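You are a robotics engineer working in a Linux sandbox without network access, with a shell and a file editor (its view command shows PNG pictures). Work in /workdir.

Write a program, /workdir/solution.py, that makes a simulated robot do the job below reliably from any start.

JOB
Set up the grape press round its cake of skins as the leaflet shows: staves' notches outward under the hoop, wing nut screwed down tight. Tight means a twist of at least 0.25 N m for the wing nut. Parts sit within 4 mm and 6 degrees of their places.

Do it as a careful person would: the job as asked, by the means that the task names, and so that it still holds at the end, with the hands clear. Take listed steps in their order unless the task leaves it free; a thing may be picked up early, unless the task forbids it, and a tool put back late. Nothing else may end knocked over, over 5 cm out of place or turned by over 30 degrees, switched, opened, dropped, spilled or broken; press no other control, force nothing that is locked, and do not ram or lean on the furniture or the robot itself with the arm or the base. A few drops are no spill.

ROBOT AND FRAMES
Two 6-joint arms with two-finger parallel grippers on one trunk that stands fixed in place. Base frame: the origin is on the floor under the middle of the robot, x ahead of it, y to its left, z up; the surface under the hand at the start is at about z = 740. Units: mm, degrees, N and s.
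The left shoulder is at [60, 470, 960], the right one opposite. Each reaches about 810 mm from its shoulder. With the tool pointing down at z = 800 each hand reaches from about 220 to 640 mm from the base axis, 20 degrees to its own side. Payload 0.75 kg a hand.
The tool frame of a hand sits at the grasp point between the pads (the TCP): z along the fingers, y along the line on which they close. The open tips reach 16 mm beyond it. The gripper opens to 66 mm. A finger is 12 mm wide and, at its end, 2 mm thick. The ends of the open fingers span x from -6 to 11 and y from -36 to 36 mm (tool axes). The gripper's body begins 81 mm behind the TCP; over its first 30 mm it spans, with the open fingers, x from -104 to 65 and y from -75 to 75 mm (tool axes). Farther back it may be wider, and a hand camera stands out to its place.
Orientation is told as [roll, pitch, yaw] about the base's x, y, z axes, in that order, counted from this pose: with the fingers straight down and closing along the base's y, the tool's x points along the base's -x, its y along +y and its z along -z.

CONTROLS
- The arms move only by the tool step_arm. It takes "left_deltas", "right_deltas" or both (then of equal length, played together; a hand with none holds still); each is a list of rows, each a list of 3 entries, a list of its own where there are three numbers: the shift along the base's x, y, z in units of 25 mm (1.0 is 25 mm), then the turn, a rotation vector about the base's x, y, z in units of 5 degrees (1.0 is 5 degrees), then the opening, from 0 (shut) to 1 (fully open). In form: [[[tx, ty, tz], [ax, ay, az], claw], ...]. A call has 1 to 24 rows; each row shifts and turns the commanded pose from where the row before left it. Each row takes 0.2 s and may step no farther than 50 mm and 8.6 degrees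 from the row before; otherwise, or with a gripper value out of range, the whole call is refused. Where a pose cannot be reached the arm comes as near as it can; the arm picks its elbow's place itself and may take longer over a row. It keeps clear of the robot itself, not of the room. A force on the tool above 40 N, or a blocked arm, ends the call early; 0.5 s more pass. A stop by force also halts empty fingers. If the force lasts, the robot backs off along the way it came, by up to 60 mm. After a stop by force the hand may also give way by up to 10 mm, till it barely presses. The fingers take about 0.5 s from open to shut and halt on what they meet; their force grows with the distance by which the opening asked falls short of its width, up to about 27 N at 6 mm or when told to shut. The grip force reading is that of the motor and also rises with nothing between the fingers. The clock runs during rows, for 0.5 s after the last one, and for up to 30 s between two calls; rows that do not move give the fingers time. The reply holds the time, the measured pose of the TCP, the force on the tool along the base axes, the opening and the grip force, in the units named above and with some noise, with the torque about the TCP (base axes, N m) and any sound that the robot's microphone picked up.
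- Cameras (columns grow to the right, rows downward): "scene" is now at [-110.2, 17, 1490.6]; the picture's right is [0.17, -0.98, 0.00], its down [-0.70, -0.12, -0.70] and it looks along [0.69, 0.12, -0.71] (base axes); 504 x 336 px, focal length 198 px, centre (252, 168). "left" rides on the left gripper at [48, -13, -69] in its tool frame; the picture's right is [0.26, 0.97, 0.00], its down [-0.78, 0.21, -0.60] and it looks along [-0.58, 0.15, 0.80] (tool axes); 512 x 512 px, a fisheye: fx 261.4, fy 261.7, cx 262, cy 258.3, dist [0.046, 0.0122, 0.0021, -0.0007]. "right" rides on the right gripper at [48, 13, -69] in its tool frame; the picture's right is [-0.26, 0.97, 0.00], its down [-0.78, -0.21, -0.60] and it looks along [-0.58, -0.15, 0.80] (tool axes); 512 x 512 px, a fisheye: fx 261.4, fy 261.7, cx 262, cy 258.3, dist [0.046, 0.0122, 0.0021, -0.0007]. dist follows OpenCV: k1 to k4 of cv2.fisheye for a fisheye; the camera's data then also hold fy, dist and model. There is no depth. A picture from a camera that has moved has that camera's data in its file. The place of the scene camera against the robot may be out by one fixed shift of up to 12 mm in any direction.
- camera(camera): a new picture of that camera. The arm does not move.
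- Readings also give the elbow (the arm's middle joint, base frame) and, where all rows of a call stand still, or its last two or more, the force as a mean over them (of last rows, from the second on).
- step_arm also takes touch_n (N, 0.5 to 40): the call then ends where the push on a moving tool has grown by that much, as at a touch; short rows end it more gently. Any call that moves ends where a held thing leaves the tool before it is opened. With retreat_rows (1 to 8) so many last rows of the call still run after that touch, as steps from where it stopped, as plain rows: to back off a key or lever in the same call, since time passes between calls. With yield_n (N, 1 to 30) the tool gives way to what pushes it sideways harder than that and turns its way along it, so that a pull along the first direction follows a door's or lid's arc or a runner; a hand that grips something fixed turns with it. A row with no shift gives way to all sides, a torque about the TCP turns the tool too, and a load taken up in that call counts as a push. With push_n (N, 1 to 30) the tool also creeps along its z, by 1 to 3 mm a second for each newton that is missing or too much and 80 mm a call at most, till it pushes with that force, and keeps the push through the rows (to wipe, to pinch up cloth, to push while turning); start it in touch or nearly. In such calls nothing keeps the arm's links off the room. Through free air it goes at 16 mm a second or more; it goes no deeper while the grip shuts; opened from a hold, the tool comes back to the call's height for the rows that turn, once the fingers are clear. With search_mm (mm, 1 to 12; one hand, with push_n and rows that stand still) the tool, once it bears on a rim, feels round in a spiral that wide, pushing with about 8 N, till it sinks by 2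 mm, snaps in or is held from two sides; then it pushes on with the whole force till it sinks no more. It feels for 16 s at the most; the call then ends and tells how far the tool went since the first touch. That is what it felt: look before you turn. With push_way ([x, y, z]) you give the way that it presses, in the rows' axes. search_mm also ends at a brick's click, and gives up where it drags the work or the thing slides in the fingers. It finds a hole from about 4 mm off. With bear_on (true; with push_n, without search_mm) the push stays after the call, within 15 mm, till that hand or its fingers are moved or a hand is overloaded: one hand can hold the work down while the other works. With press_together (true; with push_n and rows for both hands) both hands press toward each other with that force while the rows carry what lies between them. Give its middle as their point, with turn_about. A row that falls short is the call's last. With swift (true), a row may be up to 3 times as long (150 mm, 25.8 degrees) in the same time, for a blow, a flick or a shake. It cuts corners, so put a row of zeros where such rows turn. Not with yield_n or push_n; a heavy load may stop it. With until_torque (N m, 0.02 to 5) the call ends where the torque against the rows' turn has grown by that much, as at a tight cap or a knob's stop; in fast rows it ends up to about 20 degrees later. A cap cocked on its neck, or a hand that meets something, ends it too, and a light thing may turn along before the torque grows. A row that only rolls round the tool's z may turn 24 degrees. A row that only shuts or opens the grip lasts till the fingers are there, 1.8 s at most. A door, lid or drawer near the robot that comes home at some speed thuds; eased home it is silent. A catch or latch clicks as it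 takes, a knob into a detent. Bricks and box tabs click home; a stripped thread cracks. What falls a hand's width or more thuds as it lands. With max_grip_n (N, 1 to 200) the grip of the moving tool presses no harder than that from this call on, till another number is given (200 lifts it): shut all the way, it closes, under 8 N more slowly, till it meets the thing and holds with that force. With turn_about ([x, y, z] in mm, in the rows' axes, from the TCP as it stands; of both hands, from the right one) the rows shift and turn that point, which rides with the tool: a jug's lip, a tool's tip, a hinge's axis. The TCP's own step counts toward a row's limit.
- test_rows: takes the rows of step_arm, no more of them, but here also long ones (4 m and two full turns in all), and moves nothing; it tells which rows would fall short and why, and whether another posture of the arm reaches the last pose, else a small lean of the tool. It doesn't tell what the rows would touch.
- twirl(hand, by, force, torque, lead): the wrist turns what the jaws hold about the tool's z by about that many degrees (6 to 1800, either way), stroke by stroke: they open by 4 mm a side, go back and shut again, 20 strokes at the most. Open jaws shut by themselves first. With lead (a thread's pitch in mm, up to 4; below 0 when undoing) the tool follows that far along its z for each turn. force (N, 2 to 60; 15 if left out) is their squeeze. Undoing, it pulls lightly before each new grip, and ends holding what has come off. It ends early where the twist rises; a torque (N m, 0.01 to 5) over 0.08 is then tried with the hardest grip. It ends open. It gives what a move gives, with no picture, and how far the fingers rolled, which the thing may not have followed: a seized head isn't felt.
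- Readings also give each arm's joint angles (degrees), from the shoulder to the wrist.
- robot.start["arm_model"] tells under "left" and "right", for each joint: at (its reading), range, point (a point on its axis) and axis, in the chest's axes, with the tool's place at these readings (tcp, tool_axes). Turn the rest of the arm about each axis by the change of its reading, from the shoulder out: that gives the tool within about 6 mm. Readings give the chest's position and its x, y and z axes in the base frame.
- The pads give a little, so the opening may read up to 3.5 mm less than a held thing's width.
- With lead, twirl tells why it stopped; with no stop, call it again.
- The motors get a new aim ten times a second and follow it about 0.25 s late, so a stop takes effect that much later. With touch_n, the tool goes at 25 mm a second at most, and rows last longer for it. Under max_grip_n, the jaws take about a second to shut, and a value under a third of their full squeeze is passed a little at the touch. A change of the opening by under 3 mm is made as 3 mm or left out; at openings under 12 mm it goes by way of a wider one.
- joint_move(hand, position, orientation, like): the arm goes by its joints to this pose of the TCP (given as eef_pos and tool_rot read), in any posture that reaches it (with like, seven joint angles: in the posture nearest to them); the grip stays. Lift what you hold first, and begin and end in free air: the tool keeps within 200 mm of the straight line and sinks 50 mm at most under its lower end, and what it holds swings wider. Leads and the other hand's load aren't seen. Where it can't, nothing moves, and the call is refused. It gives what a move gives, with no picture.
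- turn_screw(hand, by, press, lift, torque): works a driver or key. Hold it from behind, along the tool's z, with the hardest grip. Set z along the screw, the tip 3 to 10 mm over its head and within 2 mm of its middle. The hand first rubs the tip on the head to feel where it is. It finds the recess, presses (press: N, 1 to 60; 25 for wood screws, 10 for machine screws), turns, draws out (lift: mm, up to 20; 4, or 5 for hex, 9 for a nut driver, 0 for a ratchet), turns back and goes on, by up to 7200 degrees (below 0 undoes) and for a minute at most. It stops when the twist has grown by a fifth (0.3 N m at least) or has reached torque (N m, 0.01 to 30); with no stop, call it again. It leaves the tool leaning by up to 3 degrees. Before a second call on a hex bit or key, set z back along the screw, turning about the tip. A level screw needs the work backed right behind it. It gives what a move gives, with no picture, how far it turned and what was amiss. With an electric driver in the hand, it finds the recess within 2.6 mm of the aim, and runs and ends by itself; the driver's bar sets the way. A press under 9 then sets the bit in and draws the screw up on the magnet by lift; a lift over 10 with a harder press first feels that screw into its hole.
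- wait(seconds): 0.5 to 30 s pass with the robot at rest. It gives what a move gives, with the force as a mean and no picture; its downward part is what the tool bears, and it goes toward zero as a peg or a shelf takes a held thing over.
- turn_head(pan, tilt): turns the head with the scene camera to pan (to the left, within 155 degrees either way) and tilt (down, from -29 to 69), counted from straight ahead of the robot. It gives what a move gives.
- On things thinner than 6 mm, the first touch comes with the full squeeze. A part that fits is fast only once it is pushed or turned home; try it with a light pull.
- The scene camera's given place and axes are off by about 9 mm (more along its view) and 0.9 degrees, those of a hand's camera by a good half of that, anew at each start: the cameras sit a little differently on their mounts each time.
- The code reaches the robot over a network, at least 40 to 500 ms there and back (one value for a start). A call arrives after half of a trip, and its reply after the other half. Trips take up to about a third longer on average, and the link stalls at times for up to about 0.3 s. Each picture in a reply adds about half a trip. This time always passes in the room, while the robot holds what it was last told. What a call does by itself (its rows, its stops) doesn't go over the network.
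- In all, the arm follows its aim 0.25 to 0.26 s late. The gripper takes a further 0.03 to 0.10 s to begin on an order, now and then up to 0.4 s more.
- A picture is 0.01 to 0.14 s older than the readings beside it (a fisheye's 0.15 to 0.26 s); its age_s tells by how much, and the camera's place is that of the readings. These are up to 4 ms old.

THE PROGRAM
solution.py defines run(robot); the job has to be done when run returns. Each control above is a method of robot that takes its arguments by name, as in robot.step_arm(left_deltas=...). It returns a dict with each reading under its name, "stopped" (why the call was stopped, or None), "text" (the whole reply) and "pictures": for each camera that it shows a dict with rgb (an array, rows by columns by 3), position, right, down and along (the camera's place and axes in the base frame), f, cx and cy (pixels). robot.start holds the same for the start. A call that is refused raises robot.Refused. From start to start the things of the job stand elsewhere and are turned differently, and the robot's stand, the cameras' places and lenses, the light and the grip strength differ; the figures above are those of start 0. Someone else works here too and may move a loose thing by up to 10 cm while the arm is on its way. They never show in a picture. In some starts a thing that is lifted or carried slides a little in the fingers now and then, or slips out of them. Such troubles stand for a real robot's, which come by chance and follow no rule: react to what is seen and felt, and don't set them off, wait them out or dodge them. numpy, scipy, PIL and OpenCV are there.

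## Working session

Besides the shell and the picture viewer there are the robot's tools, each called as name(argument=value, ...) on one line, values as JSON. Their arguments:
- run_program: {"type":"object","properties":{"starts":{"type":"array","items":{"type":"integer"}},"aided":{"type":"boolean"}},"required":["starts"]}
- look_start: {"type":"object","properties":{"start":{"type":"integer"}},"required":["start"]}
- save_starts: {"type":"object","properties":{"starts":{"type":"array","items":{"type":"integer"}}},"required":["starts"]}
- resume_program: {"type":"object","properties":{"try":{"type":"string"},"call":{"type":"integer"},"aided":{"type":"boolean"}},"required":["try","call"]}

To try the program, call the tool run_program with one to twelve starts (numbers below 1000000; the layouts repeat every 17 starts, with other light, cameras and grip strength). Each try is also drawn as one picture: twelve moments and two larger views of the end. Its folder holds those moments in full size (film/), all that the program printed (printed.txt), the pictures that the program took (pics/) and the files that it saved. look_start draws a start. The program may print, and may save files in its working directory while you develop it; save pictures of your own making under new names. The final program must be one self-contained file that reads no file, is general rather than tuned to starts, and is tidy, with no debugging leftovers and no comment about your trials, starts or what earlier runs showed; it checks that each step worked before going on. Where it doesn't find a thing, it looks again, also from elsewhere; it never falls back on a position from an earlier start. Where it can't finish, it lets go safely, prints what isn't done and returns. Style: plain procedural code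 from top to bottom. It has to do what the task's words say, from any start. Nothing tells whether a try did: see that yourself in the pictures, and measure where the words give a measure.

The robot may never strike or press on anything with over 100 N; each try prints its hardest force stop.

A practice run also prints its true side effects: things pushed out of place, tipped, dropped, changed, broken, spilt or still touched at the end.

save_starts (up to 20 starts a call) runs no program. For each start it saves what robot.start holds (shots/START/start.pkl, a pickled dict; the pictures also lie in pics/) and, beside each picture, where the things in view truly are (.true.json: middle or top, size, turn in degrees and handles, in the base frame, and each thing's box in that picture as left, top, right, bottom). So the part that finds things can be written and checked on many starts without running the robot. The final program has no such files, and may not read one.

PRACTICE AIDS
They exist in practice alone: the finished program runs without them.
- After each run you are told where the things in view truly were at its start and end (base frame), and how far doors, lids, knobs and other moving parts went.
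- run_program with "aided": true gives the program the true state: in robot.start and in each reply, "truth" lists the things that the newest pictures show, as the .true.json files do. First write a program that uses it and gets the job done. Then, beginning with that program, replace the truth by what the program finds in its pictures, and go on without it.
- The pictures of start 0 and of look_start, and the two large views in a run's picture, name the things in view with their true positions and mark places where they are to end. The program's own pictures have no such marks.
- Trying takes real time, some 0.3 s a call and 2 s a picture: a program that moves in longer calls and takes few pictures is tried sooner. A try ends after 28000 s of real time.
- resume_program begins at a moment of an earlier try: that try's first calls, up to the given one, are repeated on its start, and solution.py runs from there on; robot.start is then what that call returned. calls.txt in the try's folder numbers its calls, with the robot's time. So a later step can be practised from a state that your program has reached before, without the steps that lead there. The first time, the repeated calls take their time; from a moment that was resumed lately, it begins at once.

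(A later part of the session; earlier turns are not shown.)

```bash
cd /workdir; cat src/j_fit.py src/k_nut.py
```

```text
# ------------------------------------------------------------------ fitting the parts

def cornered(seat, end, tilt, out, along, height):
    """A stave over its slot, tilted so that the outer corner at one end of its foot is lowest."""
    corner = pose((6, 19 * end, 0))
    lean = spin(x=-6 * end * tilt, y=4 * tilt)
    return seat @ pose((out, along * end, height)) @ corner @ lean @ inv(corner)


def stave_entries(arm, seat):
    """The ways of tilting a stave that the hand has room for, the best first."""
    way = (where(world.base) @ seat)[:3, 3] - arm.shoulder
    ahead = 1 if way @ (where(world.base) @ seat)[:3, 1] > 0 else -1
    points, scene, entries = hand_points(arm.width), scene_without(), []
    for end, tilt in ((ahead, 1), (ahead, 0.6), (-ahead, 1), (-ahead, 0.6)):
        tools = np.array([tool_for(arm, cornered(seat, end, tilt, *place))
                          for place in ((-2, -6, 22), (4, -6, 10), (1, 1, 9))])
        if np.isfinite(strain(arm, tools)).all() and clearance(points, tools, scene).min() > 1:
            entries.append((end, tilt))
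    return (entries * 2 + [(ahead, 0)] * 2)[:2]


def insert_stave(arm, seat):
    """Dips a corner of the foot into the slot, slides it to the slot's corner and rights it."""
    if not carry(arm, seat @ pose((12, 0, 40))):
        return False
    for end, tilt in stave_entries(arm, seat):
        def at(share, *place):
            return cornered(seat, end, share * tilt, *place)

        if not align(arm, at(1, -2, -6, 22) if tilt else raised(seat, 20), 1.8 if tilt else 0.6):
            return False
        if tilt:
            feed(arm, [at(1, -2, -6, 12), at(1, 4, -6, 11), at(1, -3, -6, 10.5), at(1, 4, -6, 9.5),
                       at(1, 0, -5, 9.5)])
            f1=error_from(arm,at(1,0,0,0))[:3]#DEV
            feed(arm, [at(1, 1, 2.5, 9)])
            f2=error_from(arm,at(1,0,0,0))[:3]#DEV
        feed(arm, [at(0, 0, 1.5 * (tilt > 0), 7.5)])
        f3=error_from(arm,seat)[:3],force(arm)#DEV
        if error_from(arm, seat)[2] < 14:
            feed(arm, [at(0, 0, 0, 1)])
        felt = error_from(arm, seat)[2]
        seen = see_held(arm, 0.8)
        error = error_from(arm, seat)
        say('  entry',end,tilt,*((f1,f2) if tilt else ()),*f3,'felt',felt.round(1),seen,error[:3])#DEV
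        if max(felt, error[2]) < 9 and norm(error[:2]) < 6 and arm.width > EMPTY:
            return True
        glide(arm, raised(where(arm), 26 - felt), 3)
        if not see_held(arm, 0.8):
            return False
    return False


def lower_part(arm, seat):
    """Lines a part up over the mouth of its seat, eases it in, and lowers it the rest of the way."""
    sort = arm.held.kind
    entry = seat @ pose((-1.6 if sort is BOARD else 0, 0, 0))
    if not carry(arm, seat @ sort.approach):
        return False
    for _ in range(4):
        if not align(arm, raised(entry, sort.mouth + 6), sort.slack):
            return False
        say('  aligned',error_from(arm,seat),force(arm),gap(arm.held.frame@arm.grip.tool))#DEV
        for step, height in enumerate(np.linspace(-1, sort.mouth - 7, 1 + int(sort.mouth / 15))[::-1]):
            feed(arm, [raised(seat if step else entry, height)])
            pre=error_from(arm,seat)[:3]#DEV
            if not see_held(arm, 0.8):
                return False
            error = error_from(arm, seat)
            say('  lower',round(height),pre,error,force(arm))#DEV
            if error[2] > height + (6 if step else 4):
                break
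        else:
            if norm(error[:2]) < 3 and norm(error[3:]) < 4:
                return True
        feed(arm, [raised(entry, sort.mouth + 6)], 3)
    return False


def lower_hoop(arm, seat):
    """Sinks the hoop round the staves until only the side in the fingers is still at their tops."""
    if not carry(arm, seat @ HOOP.approach):
        return False
    for _ in range(4):
        if not align(arm, raised(seat, HOOP.mouth + 7), HOOP.slack):
            return False
        say('  aligned',error_from(arm,seat),force(arm),gap(arm.held.frame@arm.grip.tool))#DEV
        tips = apply(inv(arm.held.frame), FINGER_POINTS)
        side = spin(z=45 * round(heading(apply(inv(arm.held.frame), PAD)) / 45))[:3, 0]
        level = raised(seat, HOOP.mouth - max(tips[:, 2].min(), 0) + 2)
        sunk = level @ pose(62 * side, 6 * np.cross(side, UP)) @ pose(-62.4 * side)
        feed(arm, [level, sunk])
        if not see_held(arm, 0.8):
            return False
        say('  fed',error_from(arm,sunk))#DEV
        if error_from(arm, sunk)[2] < 4.5 and not align(arm, sunk, 1.0):
            return False
        error = error_from(arm, sunk)
        say('  sunk',tips[:,2].min().round(1),side,error,force(arm),gap(arm.held.frame@arm.grip.tool))#DEV
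        if error[2] < 4.5 and norm(error[:2]) < 3.5:
            return True
        feed(arm, [raised(seat, HOOP.mouth + 7)], 3)
    return False


def start_nut(arm, seat):
    """Sets the nut squarely on the spindle and presses it until its thread has taken."""
    if not carry(arm, seat @ NUT.approach):
        return False
    for _ in range(4):
        if not align(arm, raised(seat, NUT.mouth + 6), NUT.slack):
            return False
        say('  aligned',error_from(arm,seat),force(arm),gap(arm.held.frame@arm.grip.tool))#DEV
        feed(arm, [raised(seat, -2)])
        if not see_held(arm, 0.8):
            return False
        error = error_from(arm, seat)
        say('  pressed',error,force(arm),gap(arm.held.frame@arm.grip.tool))#DEV
        if error[2] < 2 and norm(error[:2]) < 2.5:
            return True
        feed(arm, [raised(seat, NUT.mouth + 6)], 3)
    return False


def offset_of(part):
    """How far the middle of a part on the press is shifted and turned from its seat."""
    middle = pose(part.kind.middle)
    return gap(inv(part.seat @ middle) @ part.frame @ middle)


def is_seated(part, seat, arm=None):
    """Looks whether a part lies in its seat; if no view shows it there, it counts as loose."""
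    sort, found = part.kind, where(world.base) @ seat
    part.seat, middle = seat, pose(sort.middle)
    for attempt in range(3):
        put(part, where(world.base) @ seat, world.base, [1, 1, 0.5, 1, 1, 1.5])
        pic = take_picture(arm) if arm and not attempt else look_at_thing(part)
        if pic and find_press(pic) and track(pic, part, [doubt_of(part, [3, 3, 5, 4, 4, 5])] * 2):
            error, found = offset_of(part), where(part)
            say('  seated?',error,truth_of(part))#DEV
            across = error[:2] / [2.5 if sort is BLOCK else 1, 1]
            if norm(across) < 3.4 and abs(error[2]) < 3 and norm(error[3:]) < 5:
                level = nudge(error * [1, 1, 0, 0, 0, 1] * (sort is not STAVE))
                put(part, where(world.base) @ seat @ middle @ level @ inv(middle), world.base,
                    [0.6, 0.6, 0.2, 0.4, 0.4, 0.8])
                return True
        say('  not seen in seat')#DEV
    put(part, found, None, [2, 2, 2, 2, 2, 2])
    call_in_doubt(part)
    return False


def survey(parts, spread, sites, arms):
    """Measures parts on the press that may have moved by this spread; gives those not seen."""
    doubt, unseen = np.diag(np.square(spread)), parts
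    for part in parts:
        world.cov[part.at, part.at] += doubt
    points = np.vstack([apply(where(part), sites) for part in parts])
    for arm in arms:
        pic = look_at(points, None, [arm])
        seen = [part.at for part in parts if pic and track(pic, part, [1.5 * doubt])]
        unseen = [part for part in unseen if part.at not in seen]
    return unseen


def lean_of(stave):
    """How far the top of a seated stave leans inward."""
    return -apply(inv(stave.seat) @ stave.frame, (0, 0, 102))[0]


def survey_staves(arms):
    unseen = survey(things_of(STAVE), [0.2, 0.2, 0, 0.5, 1.2, 0.3], [(-4, 0, 102)], arms)
    say('  leans',len(unseen),np.array([lean_of(t) for t in sorted(things_of(STAVE),key=lambda t:heading(t.seat[:3,3]))]),true_leans())#DEV
    return unseen


def push_out(stave):
    """Presses the top of a leaning stave outward with the pad of one finger."""
    lean, seat = lean_of(stave), where(world.base) @ stave.seat
    start = seat @ pose((-lean - 3, 0, 0))
    costs = grip_costs(start, STAVE_PUSHES, scene_without(stave), 0) + [
        push.cost for push in STAVE_PUSHES]
    if costs.min() == np.inf:
        return None
    side, index = cheapest(costs)
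    arm, push = world.arms[side], STAVE_PUSHES[index]

    def goal(out, height):
        return where(world.base) @ stave.seat @ pose((out, 0, height)) @ push.tool

    set_opening(arm, min(push.width, arm.opening))
    if not (clear_the_way(arm) and travel(arm, goal(-lean - 3, 30))):
        return None
    set_opening(arm, push.width)
    for height in (12, 0):
        find_press(take_picture(arm))
        settle(arm, goal(-lean - 3, height), 1.2, PAD)
    glide(arm, goal(0.6, 0), 1, free=False)
    say('  pushed',gap(inv(goal(0,0))@where(arm)),force(arm))#DEV
    glide(arm, goal(-3, 0), 3)
    unsettle_press()
    rise(arm, 30)
    return arm


def straighten_staves():
    """The hoop holds staves as it found them: pushes out those that would stop the boards."""
    survey_staves(world.arms)
    for _ in range(8):
        worst = max(things_of(STAVE), key=lean_of)
        arm = lean_of(worst) > 1.6 and push_out(worst)
        if not arm:
            break
        worst.frame = worst.seat
        survey_staves([arm])


def survey_blocks():
    """Measures the blocks from both sides, and gives the one that is farther off lengthwise."""
    ends = [(x, y, 23.6) for x in (-49, -30, 30, 49) for y in (-10, 10)]
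    survey(things_of(BLOCK), [2.5, 0.7, 0.1, 0.2, 0.2, 1], ends, world.arms)
    say('  blocks',*[offset_of(b)[[0,1,5]] for b in things_of(BLOCK)],*[w for w in true_press().split() if 'block' in w])#DEV
    return max(things_of(BLOCK), key=lambda block: abs(offset_of(block)[0]))


def centre_blocks(slack):
    """Nothing guides the blocks along their length: pushes them by an end until they are even."""
    for _ in range(5):
        block = survey_blocks()
        off = offset_of(block)[0]
        if abs(off) < slack:
            break
        end = np.array([np.sign(off), 0, 0])
        shove(block, 57 * end + 16 * UP, -end, 0.85 * abs(off))


def seat_for(arm, seats):
    """The seat that the held part can best be brought to in its present grip."""
    costs = seat_costs(arm.held.kind, seats, [held_grip(arm)])[:, world.arms.index(arm), 0]
    return seats[costs.argmin()] if costs.min() < np.inf else None


def fill(sort, seats):
    """Gets a part of this kind into one of these seats, and tells whether it lies there."""
    fit = {STAVE.name: insert_stave, HOOP.name: lower_hoop, NUT.name: start_nut}.get(
        sort.name, lower_part)
    plan, tries, dead_ends = None, 0, 0
    for _ in range(28):
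        for arm in world.arms:
            check_grip(arm)
        if plan is None or plan.arm.held is None:
            complete_stock(sort)
            plan, tries = plan_move(sort, seats), 0
            say(sort.name,*((plan.arm.side,plan.grip.width,'lean',np.degrees(np.arccos(-plan.grip.tool[2,2])).round(),'turn',plan.turn,'cost',round(plan.cost,1),'stop' if plan.spot is not None else '',middle_of(plan.thing)) if plan else ('NO PLAN',[middle_of(t) for t in things_of(sort) if t.parent is None])))#DEV
            if plan is None:
                dead_ends += 1
                if dead_ends == 3:
                    return False
                for thing in loose_parts(sort):
                    call_in_doubt(thing)
            elif not pick(plan):
                plan.thing.failures += 1
            continue
        arm, tries = plan.arm, tries + 1
        direct = plan.spot is None and tries < 3 and is_secure(arm)
        seat = seat_for(arm, seats) if direct else None
        if seat is None:
            plan.thing.failures += plan.spot is None
            stop = stopover_for(arm, seats) or stopover_for(arm)
            if stop is None:
                return False
            set_down(arm, stop.spot)
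        elif fit(arm, seat) and is_seated(let_go(arm, 6 if sort is HOOP else 12), seat, arm):
            return True
    return False


# ------------------------------------------------------------------ screwing the nut down

# The spindle is too far off for an upright tool, so the open jaws work as a leaning fork.
FORK, PITCH, FULL_ROLL, WING_LEAD, TIGHT = 44.0, 2.0, 150.0, 22.0, 0.46


def fork_axis(arm, nut, lean):
    """A leaning tool frame in the middle of the nut."""
    middle = apply(where(world.base), (0, 0, nut.frame[2, 3] + 17))
    return pointing(middle, heading(middle - arm.shoulder), lean)


def fork(axis, roll, back=0.0):
    """The open jaws astride the nut, rolled about the axis and drawn back along it."""
    return axis @ pose((0, 0, -16 - back), (0, 0, roll))


def fork_stance(nut):
    """The arm that reaches the nut with the least lean, and that lean."""
    for lean in range(0, 46, 2):
        for arm in world.arms:
            axis = fork_axis(arm, nut, lean)
            if max(strain(arm, fork(axis, 0, back)) for back in (0, HOVER)) < 1.0:
                return arm, lean
    return None, None


def entry_roll(axis, nut):
    """The roll that puts the jaws midway between the wings, with a long stroke ahead."""
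    return wrap(heading(np.cross(UP, axis[:3, :3].T @ where(nut)[:3, 1])) + 65, 180) - 65


def wrist_roll(arm):
    return true_joints(arm)[5] * arm.signs[5]


def roll_wrist(arm, to, pace, **options):
    """Rolls the wrist alone, by so many degrees a row."""
    start = true_joints(arm)
    count = int(abs(to - wrist_roll(arm)) / pace) + 2
    steps = np.linspace(start, np.r_[start[:5], to * arm.signs[5]], count)[1:]
    return follow(arm, steps, free=False, **options)


def twist_of(arm):
    """The torque with which the hand turns something clockwise."""
    return -np.dot(world.reply[arm.side + "_ft_torque"], where(arm)[:3, 2])


def thread_left(nut):
    return nut.frame[2, 3] - PLATE_SEAT[2, 3] - 20


def see_nut(arm, nut):
    """Measures how high the nut stands and where its wings point."""
    pic = take_picture(arm)
    if not find_press(pic):
        return False
    doubt = doubt_of(nut, [0.3, 0.3, 1.5, 0.3, 0.3, 15])
    turns = [spin(z=yaw) for yaw in range(0, 180, 30)]
    nut.frame = nut.frame @ best_variant(pic, nut, turns, doubt)[1]
    return track(pic, nut, [doubt] * 2)


def stroke(arm, nut, axis):
    """Gives the nut up to half a turn, draws the fork back, and tells the twist reached."""
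    entry, twist = entry_roll(axis, nut), 0.0
    settle(arm, fork(axis, entry, 6), 1.5, (0, 0, 16))
    glide(arm, fork(axis, entry), 3)
    if norm((where(arm) - fork(axis, entry))[:3, 3]) < 3.5:
        if roll_wrist(arm, FULL_ROLL, 8 if thread_left(nut) > 2.5 else 3, until_torque=0.2):
            for _ in range(10):
                twist = twist_of(arm)
                say('    twist',round(twist,2),round(wrist_roll(arm),1),force(arm))#DEV
                if twist >= TIGHT or wrist_roll(arm) > FULL_ROLL + 12:
                    break
                send(arm, row_to(arm, arm.command @ spin(z=2)) + row_to(arm, arm.command) * 2)
        turn = max(wrist_roll(arm) + WING_LEAD - entry - 90, 0)
        nut.frame = pose((0, 0, -turn * PITCH / 360), (0, 0, -turn)) @ nut.frame
        loosen(nut, [0, 0, 0.3, 0, 0, 8])
        roll_wrist(arm, max(wrist_roll(arm) - 55, entry), 8)
    glide(arm, where(arm) @ pose((0, 0, -HOVER)))
    return twist


def screw_down(nut):
    """Turns the nut by its wings, stroke by stroke, until it is tight on the plate."""
    arm, lean = fork_stance(nut)
    if arm is None or not clear_the_way(arm):
        return False
    set_opening(arm, FORK)
    twist = 0.0
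    for _ in range(28):
        axis = fork_axis(arm, nut, lean)
        if not (travel(arm, fork(axis, entry_roll(axis, nut), HOVER)) and see_nut(arm, nut)):
            say('  nut not seen')#DEV
            look_at_thing(nut)
            set_opening(arm, FORK)
        elif twist >= TIGHT and thread_left(nut) < 1.8:
            say('  tight',arm.side,lean,round(thread_left(nut),1))#DEV
            return True
        else:
            twist = stroke(arm, nut, fork_axis(arm, nut, lean))
    return False
```

```bash
cd /workdir; cat src/d_vision.py
```

```text
# ------------------------------------------------------------------ pictures

# Red against green, green against blue and brightness, as logarithms and counted
# from the table's colour: mean and spread for each stuff, in light and in shade.
TINTS = {
    "oak": [(0.25, 0.22, -0.55, 0.08, 0.15, 0.6), (0.19, 0.12, -0.1, 0.06, 0.1, 0.4),
            (0.34, 0.36, -1.3, 0.07, 0.18, 0.5)],
    "dark": [(0.17, 0.02, -0.47, 0.07, 0.12, 0.35), (0.29, 0.3, -1.25, 0.09, 0.18, 0.55)],
    "brass": [(0.06, 0.65, 0.1, 0.08, 0.2, 0.6), (0.17, 0.92, -0.7, 0.08, 0.25, 0.6)],
    "iron": [(-0.06, -0.16, -0.5, 0.06, 0.08, 0.35), (0, -0.08, -1.2, 0.12, 0.16, 0.55)],
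    "red": [(0.7, -0.2, -0.4, 0.3, 0.15, 0.7), (0.95, 0, -1.4, 0.25, 0.2, 0.7)],
    "pine": [(0.06, 0.22, 0.1, 0.05, 0.09, 0.55), (0.11, 0.36, -0.65, 0.05, 0.1, 0.45)],
    "cake": [(0.25, -0.42, -0.5, 0.15, 0.15, 0.6)],
    "steel": [(-0.15, -0.25, 0.2, 0.1, 0.12, 0.8)],
    "rack": [(0.1, 0.17, 0.2, 0.05, 0.08, 0.5)],
    "finger": [(-0.15, -0.25, -0.9, 0.12, 0.15, 0.7)],
    "table": [(0, 0, 0, 0.05, 0.1, 0.6)],
    "paper": [(-0.12, -0.17, 0.8, 0.06, 0.08, 0.3)],
    "blue": [(-0.65, -0.75, -0.3, 0.25, 0.25, 0.7)]}


def pixel(pic, points):
    """Where points of the camera's frame fall in the fisheye picture."""
    r = np.hypot(points[..., 0], points[..., 1]) + 1e-9
    angle = np.arctan2(r, points[..., 2])
    scale = angle * np.polyval(pic.bend, np.minimum(angle, 1.6) ** 2) / r
    return pic.centre + pic.focal * scale[..., None] * points[..., :2]


def sight(pic, uv):
    """The unit rays through these pixels."""
    xy = (uv - pic.centre) / pic.focal
    angle = bent = norm(xy, axis=-1, keepdims=True) + 1e-9
    for _ in range(6):
        angle = bent / np.polyval(pic.bend, angle ** 2)
    return np.concatenate([xy * np.sin(angle) / bent, np.cos(angle)], -1)


def in_picture(pic, uv):
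    return ((uv > 3) & (uv < pic.size - 4)).all(-1) & (norm(uv - pic.centre, axis=-1) < 292)


def sample(image, uv):
    flat = uv.astype("f4").reshape(len(uv), -1, 2)
    values = cv2.remap(image, flat[..., 0], flat[..., 1], cv2.INTER_LINEAR,
                       borderMode=cv2.BORDER_REPLICATE)
    return values.reshape(uv.shape[:-1] + image.shape[2:])


def table_colour(pic, tint):
    grid = np.mgrid[250:650:6, -500:500:6, TABLE:TABLE + 1].reshape(3, -1).T
    uv = pixel(pic, apply(inv(where(pic.camera)), grid))
    colours = sample(tint, uv[in_picture(pic, uv)])
    colours = colours[colours[:, 2] > np.median(colours[:, 2]) - 0.4]
    near = np.abs(colours[:, :2] - np.median(colours[:, :2], 0)).max(1) < 0.07
    return np.median(colours[near], 0)


def take_picture(arm):
    shot = world.robot.camera(camera=arm.side)["pictures"][arm.side]
    rgb = shot["rgb"].astype("f4")
    fade_play(arm)
    pic = SimpleNamespace(
        arm=arm, camera=arm.camera, size=np.array(rgb.shape[1::-1]), maps={},
        centre=np.array([shot["cx"], shot["cy"]]), focal=np.array([shot["f"], shot["fy"]]),
        bend=np.r_[shot["dist"][::-1], 1], smooth=cv2.GaussianBlur(rgb, (0, 0), 0.6),
        hand=fingertips(arm.width + 1) + finger_roots(arm.width))
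    logs = np.log(cv2.GaussianBlur(rgb, (0, 0), 0.8) + 3)
    tint = np.dstack([logs[..., 0] - logs[..., 1], logs[..., 1] - logs[..., 2], logs.mean(2)])
    if arm.white is None:
        arm.white = table_colour(pic, tint)
    pic.tint = tint - arm.white
    return pic


def likeness(pic, stuff, blur=0):
    """For each pixel, from 0 to 1, how much its colour is that of the stuff."""
    if (stuff, blur) not in pic.maps:
        if blur:
            pic.maps[stuff, blur] = cv2.GaussianBlur(likeness(pic, stuff), (0, 0), blur)
        else:
            off = np.min([np.square((pic.tint - tint[:3]) / tint[3:]) @ np.full(3, 1 / 3, "f4")
                          for tint in np.float32(TINTS[stuff])], 0)
            pic.maps[stuff, blur] = 1 / (1 + off * off * off)
    return pic.maps[stuff, blur]


# ------------------------------------------------------------------ fitting shapes

SURE_OF_FACING = 12


def crossing(solid, origin, rays):
    """Where rays enter and leave a convex solid, and the faces that they cross."""
    slope = rays @ solid.normals.T
    t = (solid.offsets - solid.normals @ origin) / np.where(np.abs(slope) < 1e-9, 1e-9, slope)
    enter, leave = np.where(slope < 0, t, -1e9), np.where(slope >= 0, t, 1e9)
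    i, j, row = enter.argmax(1), leave.argmin(1), np.arange(len(rays))
    return enter[row, i], leave[row, j], solid.normals[i], -solid.normals[j]


def cast(scene, rays):
    """What the rays meet first among (solids, pose): depth, normal, stuff, index."""
    depth, normal = np.full(len(rays), 1e9), np.zeros((len(rays), 3))
    stuff, owner = np.full(len(rays), "", "U6"), np.full(len(rays), -1)
    for index, (solids, T) in enumerate(scene):
        origin, local = -T[:3, 3] @ T[:3, :3], rays @ T[:3, :3]
        for solid in solids:
            way = solid.middle - origin
            limit = way @ way - solid.radius ** 2
            hit = np.flatnonzero(local @ way > (np.sqrt(limit) if limit > 0 else -1e9))
            if not len(hit):
                continue
            t, end, face, _ = crossing(solid, origin, local[hit])
            met = (t < end) & (t > 0)
            hit, t, end, face = hit[met], t[met], end[met], face[met]
            for hole in solid.holes:
                enter, leave, _, wall = crossing(hole, origin, local[hit])
                through = (enter <= t + 1e-3) & (leave > t)
                t[through], face[through] = leave[through], wall[through]
            first = t < np.minimum(end, depth[hit]) - 1e-3
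            hit = hit[first]
            depth[hit], normal[hit] = t[first], face[first] @ T[:3, :3].T
            stuff[hit], owner[hit] = solid.stuff, index
    return depth, normal, stuff, owner


def outline(pic, solids, T, others, spacing):
    """Points on the visible edges of a shape, with the stuff on their two sides."""
    edges = np.vstack([solid.edges for solid in solids])
    eye = -T[:3, 3] @ T[:3, :3]
    facing = ((eye - edges[:, :1]) * edges[:, 2:]).sum(2)
    sharp = (edges[:, 2] * edges[:, 3]).sum(1) < 0.9
    used = sharp | (facing.prod(1) < 0)
    edges, sharp = edges[used], sharp[used]
    ends = pixel(pic, apply(T, edges[:, :2]))
    run = np.r_[0, np.cumsum(np.minimum(norm(ends[:, 1] - ends[:, 0], axis=1), 500))]
    marks = np.arange(spacing / 2, run[-1], spacing)
    which = np.searchsorted(run, marks) - 1
    along = edges[which, 1] - edges[which, 0]
    points = edges[which, 0] + ((marks - run[which]) / np.diff(run)[which])[:, None] * along
    uv = pixel(pic, apply(T, points))
    across = (pixel(pic, apply(T, points + 1e-3 * along)) - uv)[:, ::-1] * [-1, 1]
    across /= norm(across, axis=1)[:, None] + 1e-12
    rays = sight(pic, np.vstack([uv - 0.3 * across, uv + 0.3 * across]))
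    depth, normal, stuff, owner = [a.reshape((2, len(uv)) + a.shape[1:])
                                   for a in cast([(solids, T)] + others, rays)]
    step = ((normal[0] * normal[1]).sum(1) < 0.9) | (stuff[0] != stuff[1])
    step |= np.abs(depth[0] - depth[1]) > 6
    front = np.abs(depth.min(0) - norm(points - eye, axis=1)) < np.where(sharp[which], 2.5, 12)
    front &= np.where(depth[0] < depth[1], owner[0], owner[1]) == 0
    seen = step & front & in_picture(pic, uv)
    points, uv = points[seen], uv[seen]
    shifts = np.stack([pixel(pic, apply(T, points + 0.01 * axis)) - uv for axis in np.eye(3)], -1)
    flow = 100 * np.concatenate([shifts, np.radians(np.cross(points[:, None], shifts))], -1)
    return SimpleNamespace(points=points, uv=uv, across=across[seen], flow=flow,
                           stuff=stuff[:, seen], own=owner[:, seen] == 0)


def contrast(pic, rim, twists, blur):
    """For each small move of the shape, how well its outline encloses its colours."""
    score = np.zeros(len(twists))
    for stuff in set(rim.stuff[rim.own].tolist()):
        side = (rim.stuff[1] == stuff) * 1.0 - (rim.stuff[0] == stuff)
        border = side != 0
        if border.any():
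            uv = rim.uv[border] + np.moveaxis(rim.flow[border] @ twists.T, 2, 0)
            inward = rim.across[border] * side[border, None] * (1.5 + 0.7 * blur)
            image = likeness(pic, stuff, blur)
            gain = (sample(image, uv + inward) - sample(image, uv - inward)).sum(1)
            score += gain * (0.4 if stuff in ("iron", "steel") else 1)
    return score


def edge_peaks(pic, rim, reach):
    """The picture's edges across each outline point: offsets and credibilities."""
    s = np.arange(-reach - 1, reach + 1.01, 0.5)
    line = rim.uv[:, None] + s[:, None] * rim.across[:, None]
    aside = 1.2 * rim.across[:, None, ::-1] * [1, -1]
    colour = sum(sample(pic.smooth, line + k * aside) for k in (-1, 0, 1)) / 3
    change, level = colour[:, 4:] - colour[:, :-4], (colour[:, 4:] + colour[:, :-4]) / 2 + 12
    length = norm(level, axis=2)
    plain = (change * level).sum(2) / length
    size = np.sqrt(np.maximum(9 * np.square(change).sum(2) - 8 * plain ** 2, 0))
    before, here, after = size[:, :-2], size[:, 1:-1], size[:, 2:]
    peak = (here > before) & (here >= after)
    offset = s[3:-3] + peak * 0.25 * (before - after) / np.minimum(before - 2 * here + after, -1e-9)
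    credit = peak * np.clip((here / length[:, 1:-1] - 0.03) / 0.15, 0, 1)
    for stuff in set(rim.stuff[rim.own].tolist()):
        for side, sign in ((0, -1), (1, 1)):
            mine = (rim.stuff[side] == stuff) & rim.own[side]
            if mine.any():
                spot, inward = line[mine, 3:-3], sign * rim.across[mine, None]
                inner = sample(likeness(pic, stuff), spot + 2 * inward)
                outer = sample(likeness(pic, stuff), spot - 2.5 * inward)
                outer *= (rim.stuff[1 - side, mine] != stuff)[:, None]
                credit[mine] *= (0.15 + 0.85 * inner) * (1 - 0.7 * outer)
    return offset, credit


def rough_fit(pic, solids, T, cov, others):
    """Samples poses round T and keeps those that enclose the right colours."""
    twist, spread = np.zeros(6), cov
    for _ in range(6):
        rim = outline(pic, solids, T @ nudge(twist), others, 7)
        if len(rim.uv) < 6:
            break
        doubt = np.sqrt(np.einsum("pij,jk,pik->", rim.flow, spread, rim.flow) / len(rim.uv))
        if doubt < 2.5:
            break
        tries = world.dice.standard_normal((600, 6)) @ np.linalg.cholesky(spread).T
        score = contrast(pic, rim, tries, 5 if doubt > 16 else 3 if doubt > 7 else 1.5)
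        score -= 0.15 * ((twist + tries) @ inv(cov) * (twist + tries)).sum(1)
        best = tries[np.argsort(-score)[:20]]
        twist, spread = twist + best.mean(0), 1.5 * np.cov(best.T) + 0.03 * spread
    return twist


def fit_shape(pic, solids, T, cov, others, front=-1e9):
    """Fits a shape that is expected at T, in the camera's frame, to the picture's edges."""
    cov = cov + 1e-4 * np.eye(6)
    twist = rough_fit(pic, solids, T, cov, others)
    for blurs in ((3, 2, 1.4), (1.4, 1, 0.7)):
        rim = outline(pic, solids, T @ nudge(twist), others, 3)
        if len(rim.uv) < 15:
            return None
        offset, credit = edge_peaks(pic, rim, int(2.5 * blurs[0]) + 1)
        credit *= rim.points[:, 2:] > front
        slope, step = (rim.across[:, :, None] * rim.flow).sum(1), np.zeros(6)
        for blur in np.repeat(blurs, 3):
            odds = credit * np.exp(-0.5 * np.square((offset - (slope @ step)[:, None]) / blur))
            total = odds.sum(1) + 1e-9
            trust, error = total / (total + 0.12), (odds * offset).sum(1) / total
            votes = trust * np.where((rim.stuff == "steel").any(0), 4, 1) / max(blur, 1) ** 2
            weight, pull = slope.T @ (slope * votes[:, None]), slope.T @ (votes * error)
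            step = solve(weight + inv(cov), pull - solve(cov, twist))
        twist, pull = twist + step, pull - weight @ step
    moved_uv = rim.uv + rim.flow @ step
    fill = np.zeros(rim.own.shape)
    for side, sign in ((0, -1), (1, 1)):
        for stuff in set(rim.stuff[side, rim.own[side]].tolist()):
            inner = sample(likeness(pic, stuff), moved_uv + 1.5 * sign * rim.across)
            fill[side] += inner * (rim.stuff[side] == stuff)
    enclosed = contrast(pic, rim, step[None], 0)[0]
    return SimpleNamespace(
        weight=weight, pull=pull, count=len(trust), view=T @ nudge(twist), edges=trust.mean(),
        fill=fill[rim.own].mean(), merit=(trust - 0.4).sum() + enclosed / 2)


def occluders(pic, sort, T, leaving=()):
    """The hand and the known things that may overlap a thing at T in the picture."""
    to_camera = inv(where(pic.camera))
    scene = [(pic.hand, inv(pic.camera.frame)), (PLATFORM.solids, to_camera)]
    way = apply(to_camera @ T, sort.middle)
    for thing in world.things:
        if not any(thing is other for other in leaving):
            view = to_camera @ where(thing)
            other = apply(view, thing.kind.middle)
            span = sort.radius / norm(way) + thing.kind.radius / norm(other)
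            if norm(way / norm(way) - other / norm(other)) < 1.2 * span:
                scene.append((thing.kind.solids, view))
    return scene


def parts_on(thing):
    return [part for part in world.things if part.parent is thing]


def fit_thing(pic, thing, variant=np.eye(4), doubt=0, parts=()):
    """Fits a known thing, or one shape of it and some of the parts on it."""
    T = where(thing)
    G = adjoint(inv(variant)) @ sway_in_view(thing, pic.camera)
    solids = thing.kind.solids + [placed(solid, part.frame)
                                  for part in parts for solid in part.kind.solids]
    return fit_shape(pic, solids, inv(where(pic.camera)) @ T @ variant,
                     G @ world.cov @ G.T + doubt, occluders(pic, thing.kind, T, [thing, *parts]))


def convincing(fit, edges=0.46, fill=0.45):
    return fit is not None and fit.edges > edges and fit.fill > fill


def lookalikes(thing):
    """The turns of a loose or held thing that leave its outline much the same."""
    if thing.parent is world.base or thing.kind not in (STAVE, HOOP):
        return []
    if thing.kind is HOOP:
        return [spin(z=yaw) for yaw in (45, 90, 135)]
    axes = np.eye(3) if where(thing)[2, 2] < 0.95 else [UP]
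    return [pose(STAVE.middle, 180 * axis) @ pose(-STAVE.middle) for axis in axes]


def best_variant(pic, thing, variants, doubt=0):
    """The merit of the best fit among these turns of a thing, and that turn."""
    fits = [fit_thing(pic, thing, variant, doubt) for variant in variants]
    merits = [fit.merit if fit else 0 for fit in fits]
    return max(merits), variants[np.argmax(merits)]


def check_facing(pic, thing, fit):
    """Weighs the fit of a thing against its lookalikes, and turns it if one fits better."""
    merit, turn = best_variant(pic, thing, lookalikes(thing))
    thing.facing += fit.merit - merit
    if thing.facing >= 0:
        return fit
    level = thing.parent is None and lies_flat(thing)
    spread = [3, 3, 0.5, 0.5, 0.5, 3] if level else [2, 2, 2, 3, 3, 3]
    put(thing, where(thing) @ turn, thing.parent, spread)
    thing.facing = -thing.facing
    return fit_thing(pic, thing)


def track(pic, thing, doubts=(), parts=()):
    """Fits a known thing to the picture and, if it is there, updates the filter.

    Doubts are covariances of moves that it may have made; one is taken if it fits much better.
    """
    bar = (0.32 if parts else 0.39, 0.15 if is_arm(thing.parent) else 0.3) if doubts else ()
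    fit, taken = fit_thing(pic, thing, parts=parts), 0
    for doubt in doubts:
        rival = fit_thing(pic, thing, doubt=doubt, parts=parts)
        if convincing(rival, *bar) and (
                fit is None or rival.merit > fit.merit + abs(fit.merit) / 12 + 2):
            fit, taken = rival, doubt
    if not convincing(fit, *bar):
        return False
    world.cov[thing.at, thing.at] += taken
    if lookalikes(thing) and thing.facing < 3 * SURE_OF_FACING:
        fit = check_facing(pic, thing, fit)
        if not convincing(fit, *bar):
            return False
    absorb(thing, pic.camera, fit, 1.0 if parts else 0.14)
    thing.misses, thing.sightings = 0, thing.sightings + 1
    return True


def calibrate_mount(pic):
    """Finds how the camera sits on the hand from where it sees the fingertips."""
    tips = SimpleNamespace(frame=np.eye(4), parent=pic.arm, at=new_unknowns(np.zeros(6)))
    G = sway_in_view(tips, pic.camera)
    fits = [fit_shape(pic, fingertips(pic.arm.width), inv(pic.camera.frame),
                      G @ world.cov @ G.T, [], front=-20) for _ in range(3)]
    absorb(tips, pic.camera, max(fits, key=lambda fit: fit.merit))


# ------------------------------------------------------------------ finding things

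CELLS = np.mgrid[200:780:35, -620:621:35, TABLE + 15:TABLE + 16].reshape(3, -1).T


def unexplained(pic, stuff, leaving):
    """The likeness to a stuff, made neutral where the hand and known things are."""
    image = likeness(pic, stuff, 1).copy()
    to_camera = inv(where(pic.camera))
    scene = [(thing.kind.solids, to_camera @ where(thing)) for thing in world.things
             if not any(thing is other for other in leaving)]
    mask = np.zeros(image.shape, "u1")
    for solids, T in scene + [(pic.hand, inv(pic.camera.frame))]:
        for solid in solids:
            if solid.stuff == "rack" and stuff == "oak":
                continue
            points = apply(T, np.linspace(solid.edges[:, 0], solid.edges[:, 1], 6).reshape(-1, 3))
            points = points[points[:, 2] > 0]
            if len(points):
                cv2.fillConvexPoly(mask, cv2.convexHull(pixel(pic, points).astype("i4")), 1)
    image[cv2.dilate(mask, np.ones((3, 3))) > 0] = 0.25
    return image


def candidates(pic, sort, rest, area, leaving=()):
    """Places on the table where the colours suggest a thing of this kind."""
    cell = max(3.0, sort.radius / 25)
    xs, ys = np.arange(area[0], area[1], cell), np.arange(area[2], area[3], cell)
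    middle = apply(rest, sort.middle) * [1, 1, 0]
    body = apply(rest, sort.marks) - middle
    levels = np.quantile(body[:, 2], [0.15, 0.4, 0.65, 0.9])
    layer_of = np.abs(body[:, 2:] - levels).argmin(1)
    image, to_camera = unexplained(pic, sort.stuff, leaving), inv(where(pic.camera))
    layers = []
    for level in levels:
        grid = np.stack(np.meshgrid(xs, ys, [TABLE + level], indexing="ij"), -1)[:, :, 0]
        uv = pixel(pic, apply(to_camera, grid))
        layers.append(np.where(in_picture(pic, uv), sample(image, uv), 0.1).astype("f4"))
    half = int(sort.radius / cell) + 2
    yaws = np.arange(0, sort.turns, 15)
    scores = np.zeros((len(yaws), len(xs), len(ys)), "f4")
    for score, yaw in zip(scores, yaws):
        cells = np.round(apply(spin(z=yaw), body)[:, :2] / cell).astype(int) + half
        for k, layer in enumerate(layers):
            kernel = np.zeros((2 * half + 1,) * 2, "f4")
            np.add.at(kernel, tuple(cells[layer_of == k].T), 1 / len(body))
            score += cv2.filter2D(layer, -1, kernel, borderType=cv2.BORDER_CONSTANT)
    best = scores.max(0)
    peaks = np.argwhere((best == cv2.dilate(best, np.ones((9, 9)))) & (best > 0.42))
    return [(best[i, j], pose((xs[i], ys[j], TABLE), (0, 0, yaws[scores[:, i, j].argmax()]))
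             @ moved(rest, -middle)) for i, j in peaks]


def best_turn(pic, sort, T, spread, leaving=()):
    """Tries a thing near T at all yaws, and gives the best fit of all."""
    to_camera, others = inv(where(pic.camera)), occluders(pic, sort, T, leaving)
    axis = pose(apply(T, sort.middle))
    step = max(30, sort.turns / 8) if sort.turns > 45 else 15
    tries = []
    for yaw in np.arange(0, sort.turns, step):
        turned = axis @ spin(z=yaw) @ inv(axis) @ T
        cov = upright_spread(sort, turned, np.r_[spread[:5], step / 3]) + 1e-4 * np.eye(6)
        rim = outline(pic, sort.solids, to_camera @ turned, others, 5)
        if len(rim.uv) >= 10:
            twists = world.dice.standard_normal((300, 6)) @ np.linalg.cholesky(cov).T
            tries.append((contrast(pic, rim, twists, 1.5).max(), turned, cov))
    tries.sort(key=lambda entry: -entry[0])
    fits = [fit_shape(pic, sort.solids, to_camera @ turned, cov, others)
            for _, turned, cov in tries[:4]]
    return max(filter(None, fits), key=lambda fit: fit.merit, default=None)


def overlaps(sort, T, thing):
    points = apply(inv(where(thing)) @ T, sort.cloud[::5])
    return (distance_to(thing.kind, points) < 1).mean() > 0.3


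def seek(pic, sort, wanted):
    """Adds up to so many new things of this kind that the picture shows."""
    camera, area = where(pic.camera), (world.table_edge, *TABLE_AREA[1:])
    places = sorted(((score - 0.1 * (rest is not sort.rests[0]), T) for rest in sort.rests
                     for score, T in candidates(pic, sort, rest, area)
                     if norm(T[:3, 3] - camera[:3, 3]) < range_of(sort)), key=lambda p: -p[0])
    doubt = max(5, sort.radius / 12)
    fits = [best_turn(pic, sort, T, np.array([doubt, doubt, 2, 0.7, 0.7, 8]))
            for _, T in places[:2 * wanted + 3]]
    for fit in sorted((fit for fit in fits if convincing(fit, 0.56)), key=lambda fit: -fit.merit):
        T = camera @ fit.view
        on_table = apply(T, sort.middle)[0] > world.table_edge
        if wanted and on_table and not any(overlaps(sort, T, thing) for thing in world.things):
            thing = new_thing(sort, T)
            world.things.append(thing)
            put(thing, resting(sort, T), None, [1.6 * doubt, 1.6 * doubt, 0.3, 0.2, 0.2, 4])
            if track(pic, thing):
                wanted -= 1
            else:
                world.things.pop()


def range_of(sort):
    """How far off a thing of this kind can still be made out."""
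    return 380 + 2.5 * sort.radius + 300 * (sort is JUG)


def nearest_rest(sort, T):
    return max(sort.rests, key=lambda R: R[2, :3] @ T[2, :3])


def resting(sort, T):
    """The pose nearest to T in which the thing lies squarely on the table."""
    rest = nearest_rest(sort, T)
    level = spin(z=heading((T @ inv(rest))[:3, 0])) @ rest
    shift = apply(T, sort.middle) - apply(level, sort.middle)
    return moved(level, (shift[0], shift[1], TABLE))


def lies_flat(thing):
    """Whether a loose thing lies squarely on the table."""
    T = where(thing)
    off = gap(inv(resting(thing.kind, T) @ pose(thing.kind.middle)) @ T @ pose(thing.kind.middle))
    return norm(off[:3]) < 2.5 and norm(off[3:]) < 4


def find_base(pic):
    """Finds the press base anywhere in the picture, even with an uncalibrated arm."""
    base = world.base
    press = [base] + parts_on(base)
    places = sorted(candidates(pic, BASE, np.eye(4), TABLE_AREA, press), key=lambda p: -p[0])
    fits = [best_turn(pic, BASE, T, np.array([10, 10, 15, 3, 3, 8]), press) for _, T in places[:2]]
    fit = max(filter(convincing, fits), key=lambda fit: fit.merit, default=None)
    if fit is None:
        return False
    T = where(pic.camera) @ fit.view
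    yaw = heading((inv(where(base)) @ T)[:3, 0])
    fit.view = fit.view @ spin(z=wrap(yaw, 45) - yaw)
    loosen(base, [50, 50, 0, 0, 0, 10])
    fit.weight, fit.pull = np.diag([0.1, 0.1, 0.1, 1, 1, 1]), np.zeros(6)
    absorb(base, pic.camera, fit)
    return track(pic, base, parts=parts_on(base))


def note_table_edge(pic):
    """Adds to the evidence for where, ahead of the robot, the table's colour begins."""
    grid = np.moveaxis(np.mgrid[130:430:3, -450:450:10, TABLE:TABLE + 1][..., 0], 0, -1)
    uv = pixel(pic, apply(inv(where(pic.camera)), grid))
    seen = in_picture(pic, uv)
    world.edge_votes += np.array([seen * (sample(likeness(pic, "table"), uv) > 0.5), seen]).sum(2)
    share = world.edge_votes[0] / (world.edge_votes[1] + 20)
    world.table_edge = grid[np.argmax(share > 0.45 * share.max()), 0, 0]


def in_sight(pic, thing, farthest):
    """The share of a thing that the picture should show."""
    T = where(thing)
    points = apply(inv(where(pic.camera)) @ T, thing.kind.cloud[::len(thing.kind.cloud) // 40])
    distance = norm(points, axis=1)
    framed = in_picture(pic, pixel(pic, points)) & (distance < farthest)
    if not framed.any():
        return 0.0
    others = occluders(pic, thing.kind, T, [thing] + parts_on(thing))
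    depth = cast(others, points / distance[:, None])[0]
    return (framed & (depth > distance - 3)).mean()


def things_of(sort):
    return [thing for thing in world.things if thing.kind is sort]


def loose_parts(sort=None):
    return [thing for thing in world.things
            if thing.kind.grips and thing.parent is None and sort in (None, thing.kind)]


def forget(thing):
    """Gives a thing up as gone. It will be sought first about where it was."""
    world.things = [other for other in world.things if other is not thing]
    world.unseen |= norm((CELLS - middle_of(thing))[:, :2], axis=1) < 170
    world.searched = False


def take_stock(pic):
    """Follows the known things in a picture, drops those that are gone, and seeks the missing."""
    eye = where(pic.camera)[:3, 3]
    for thing in sorted(world.things, key=lambda thing: norm(middle_of(thing) - eye)):
        if thing.kind is BASE or thing.parent is not None:
            continue
        share = in_sight(pic, thing, range_of(thing.kind))
        if share > 0.4 and not track(pic, thing) and share > 0.7:
            thing.misses += 1
        twins = [other for other in things_of(thing.kind) if other is not thing
                 and overlaps(thing.kind, where(thing), other)]
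        if twins or thing.misses >= min(thing.sightings, 2):
            forget(thing)
    note_table_edge(pic)
    for sort, count in STOCK:
        missing = count - sum(thing.sightings > 1 for thing in things_of(sort))
        if missing > 0:
            seek(pic, sort, missing)
```

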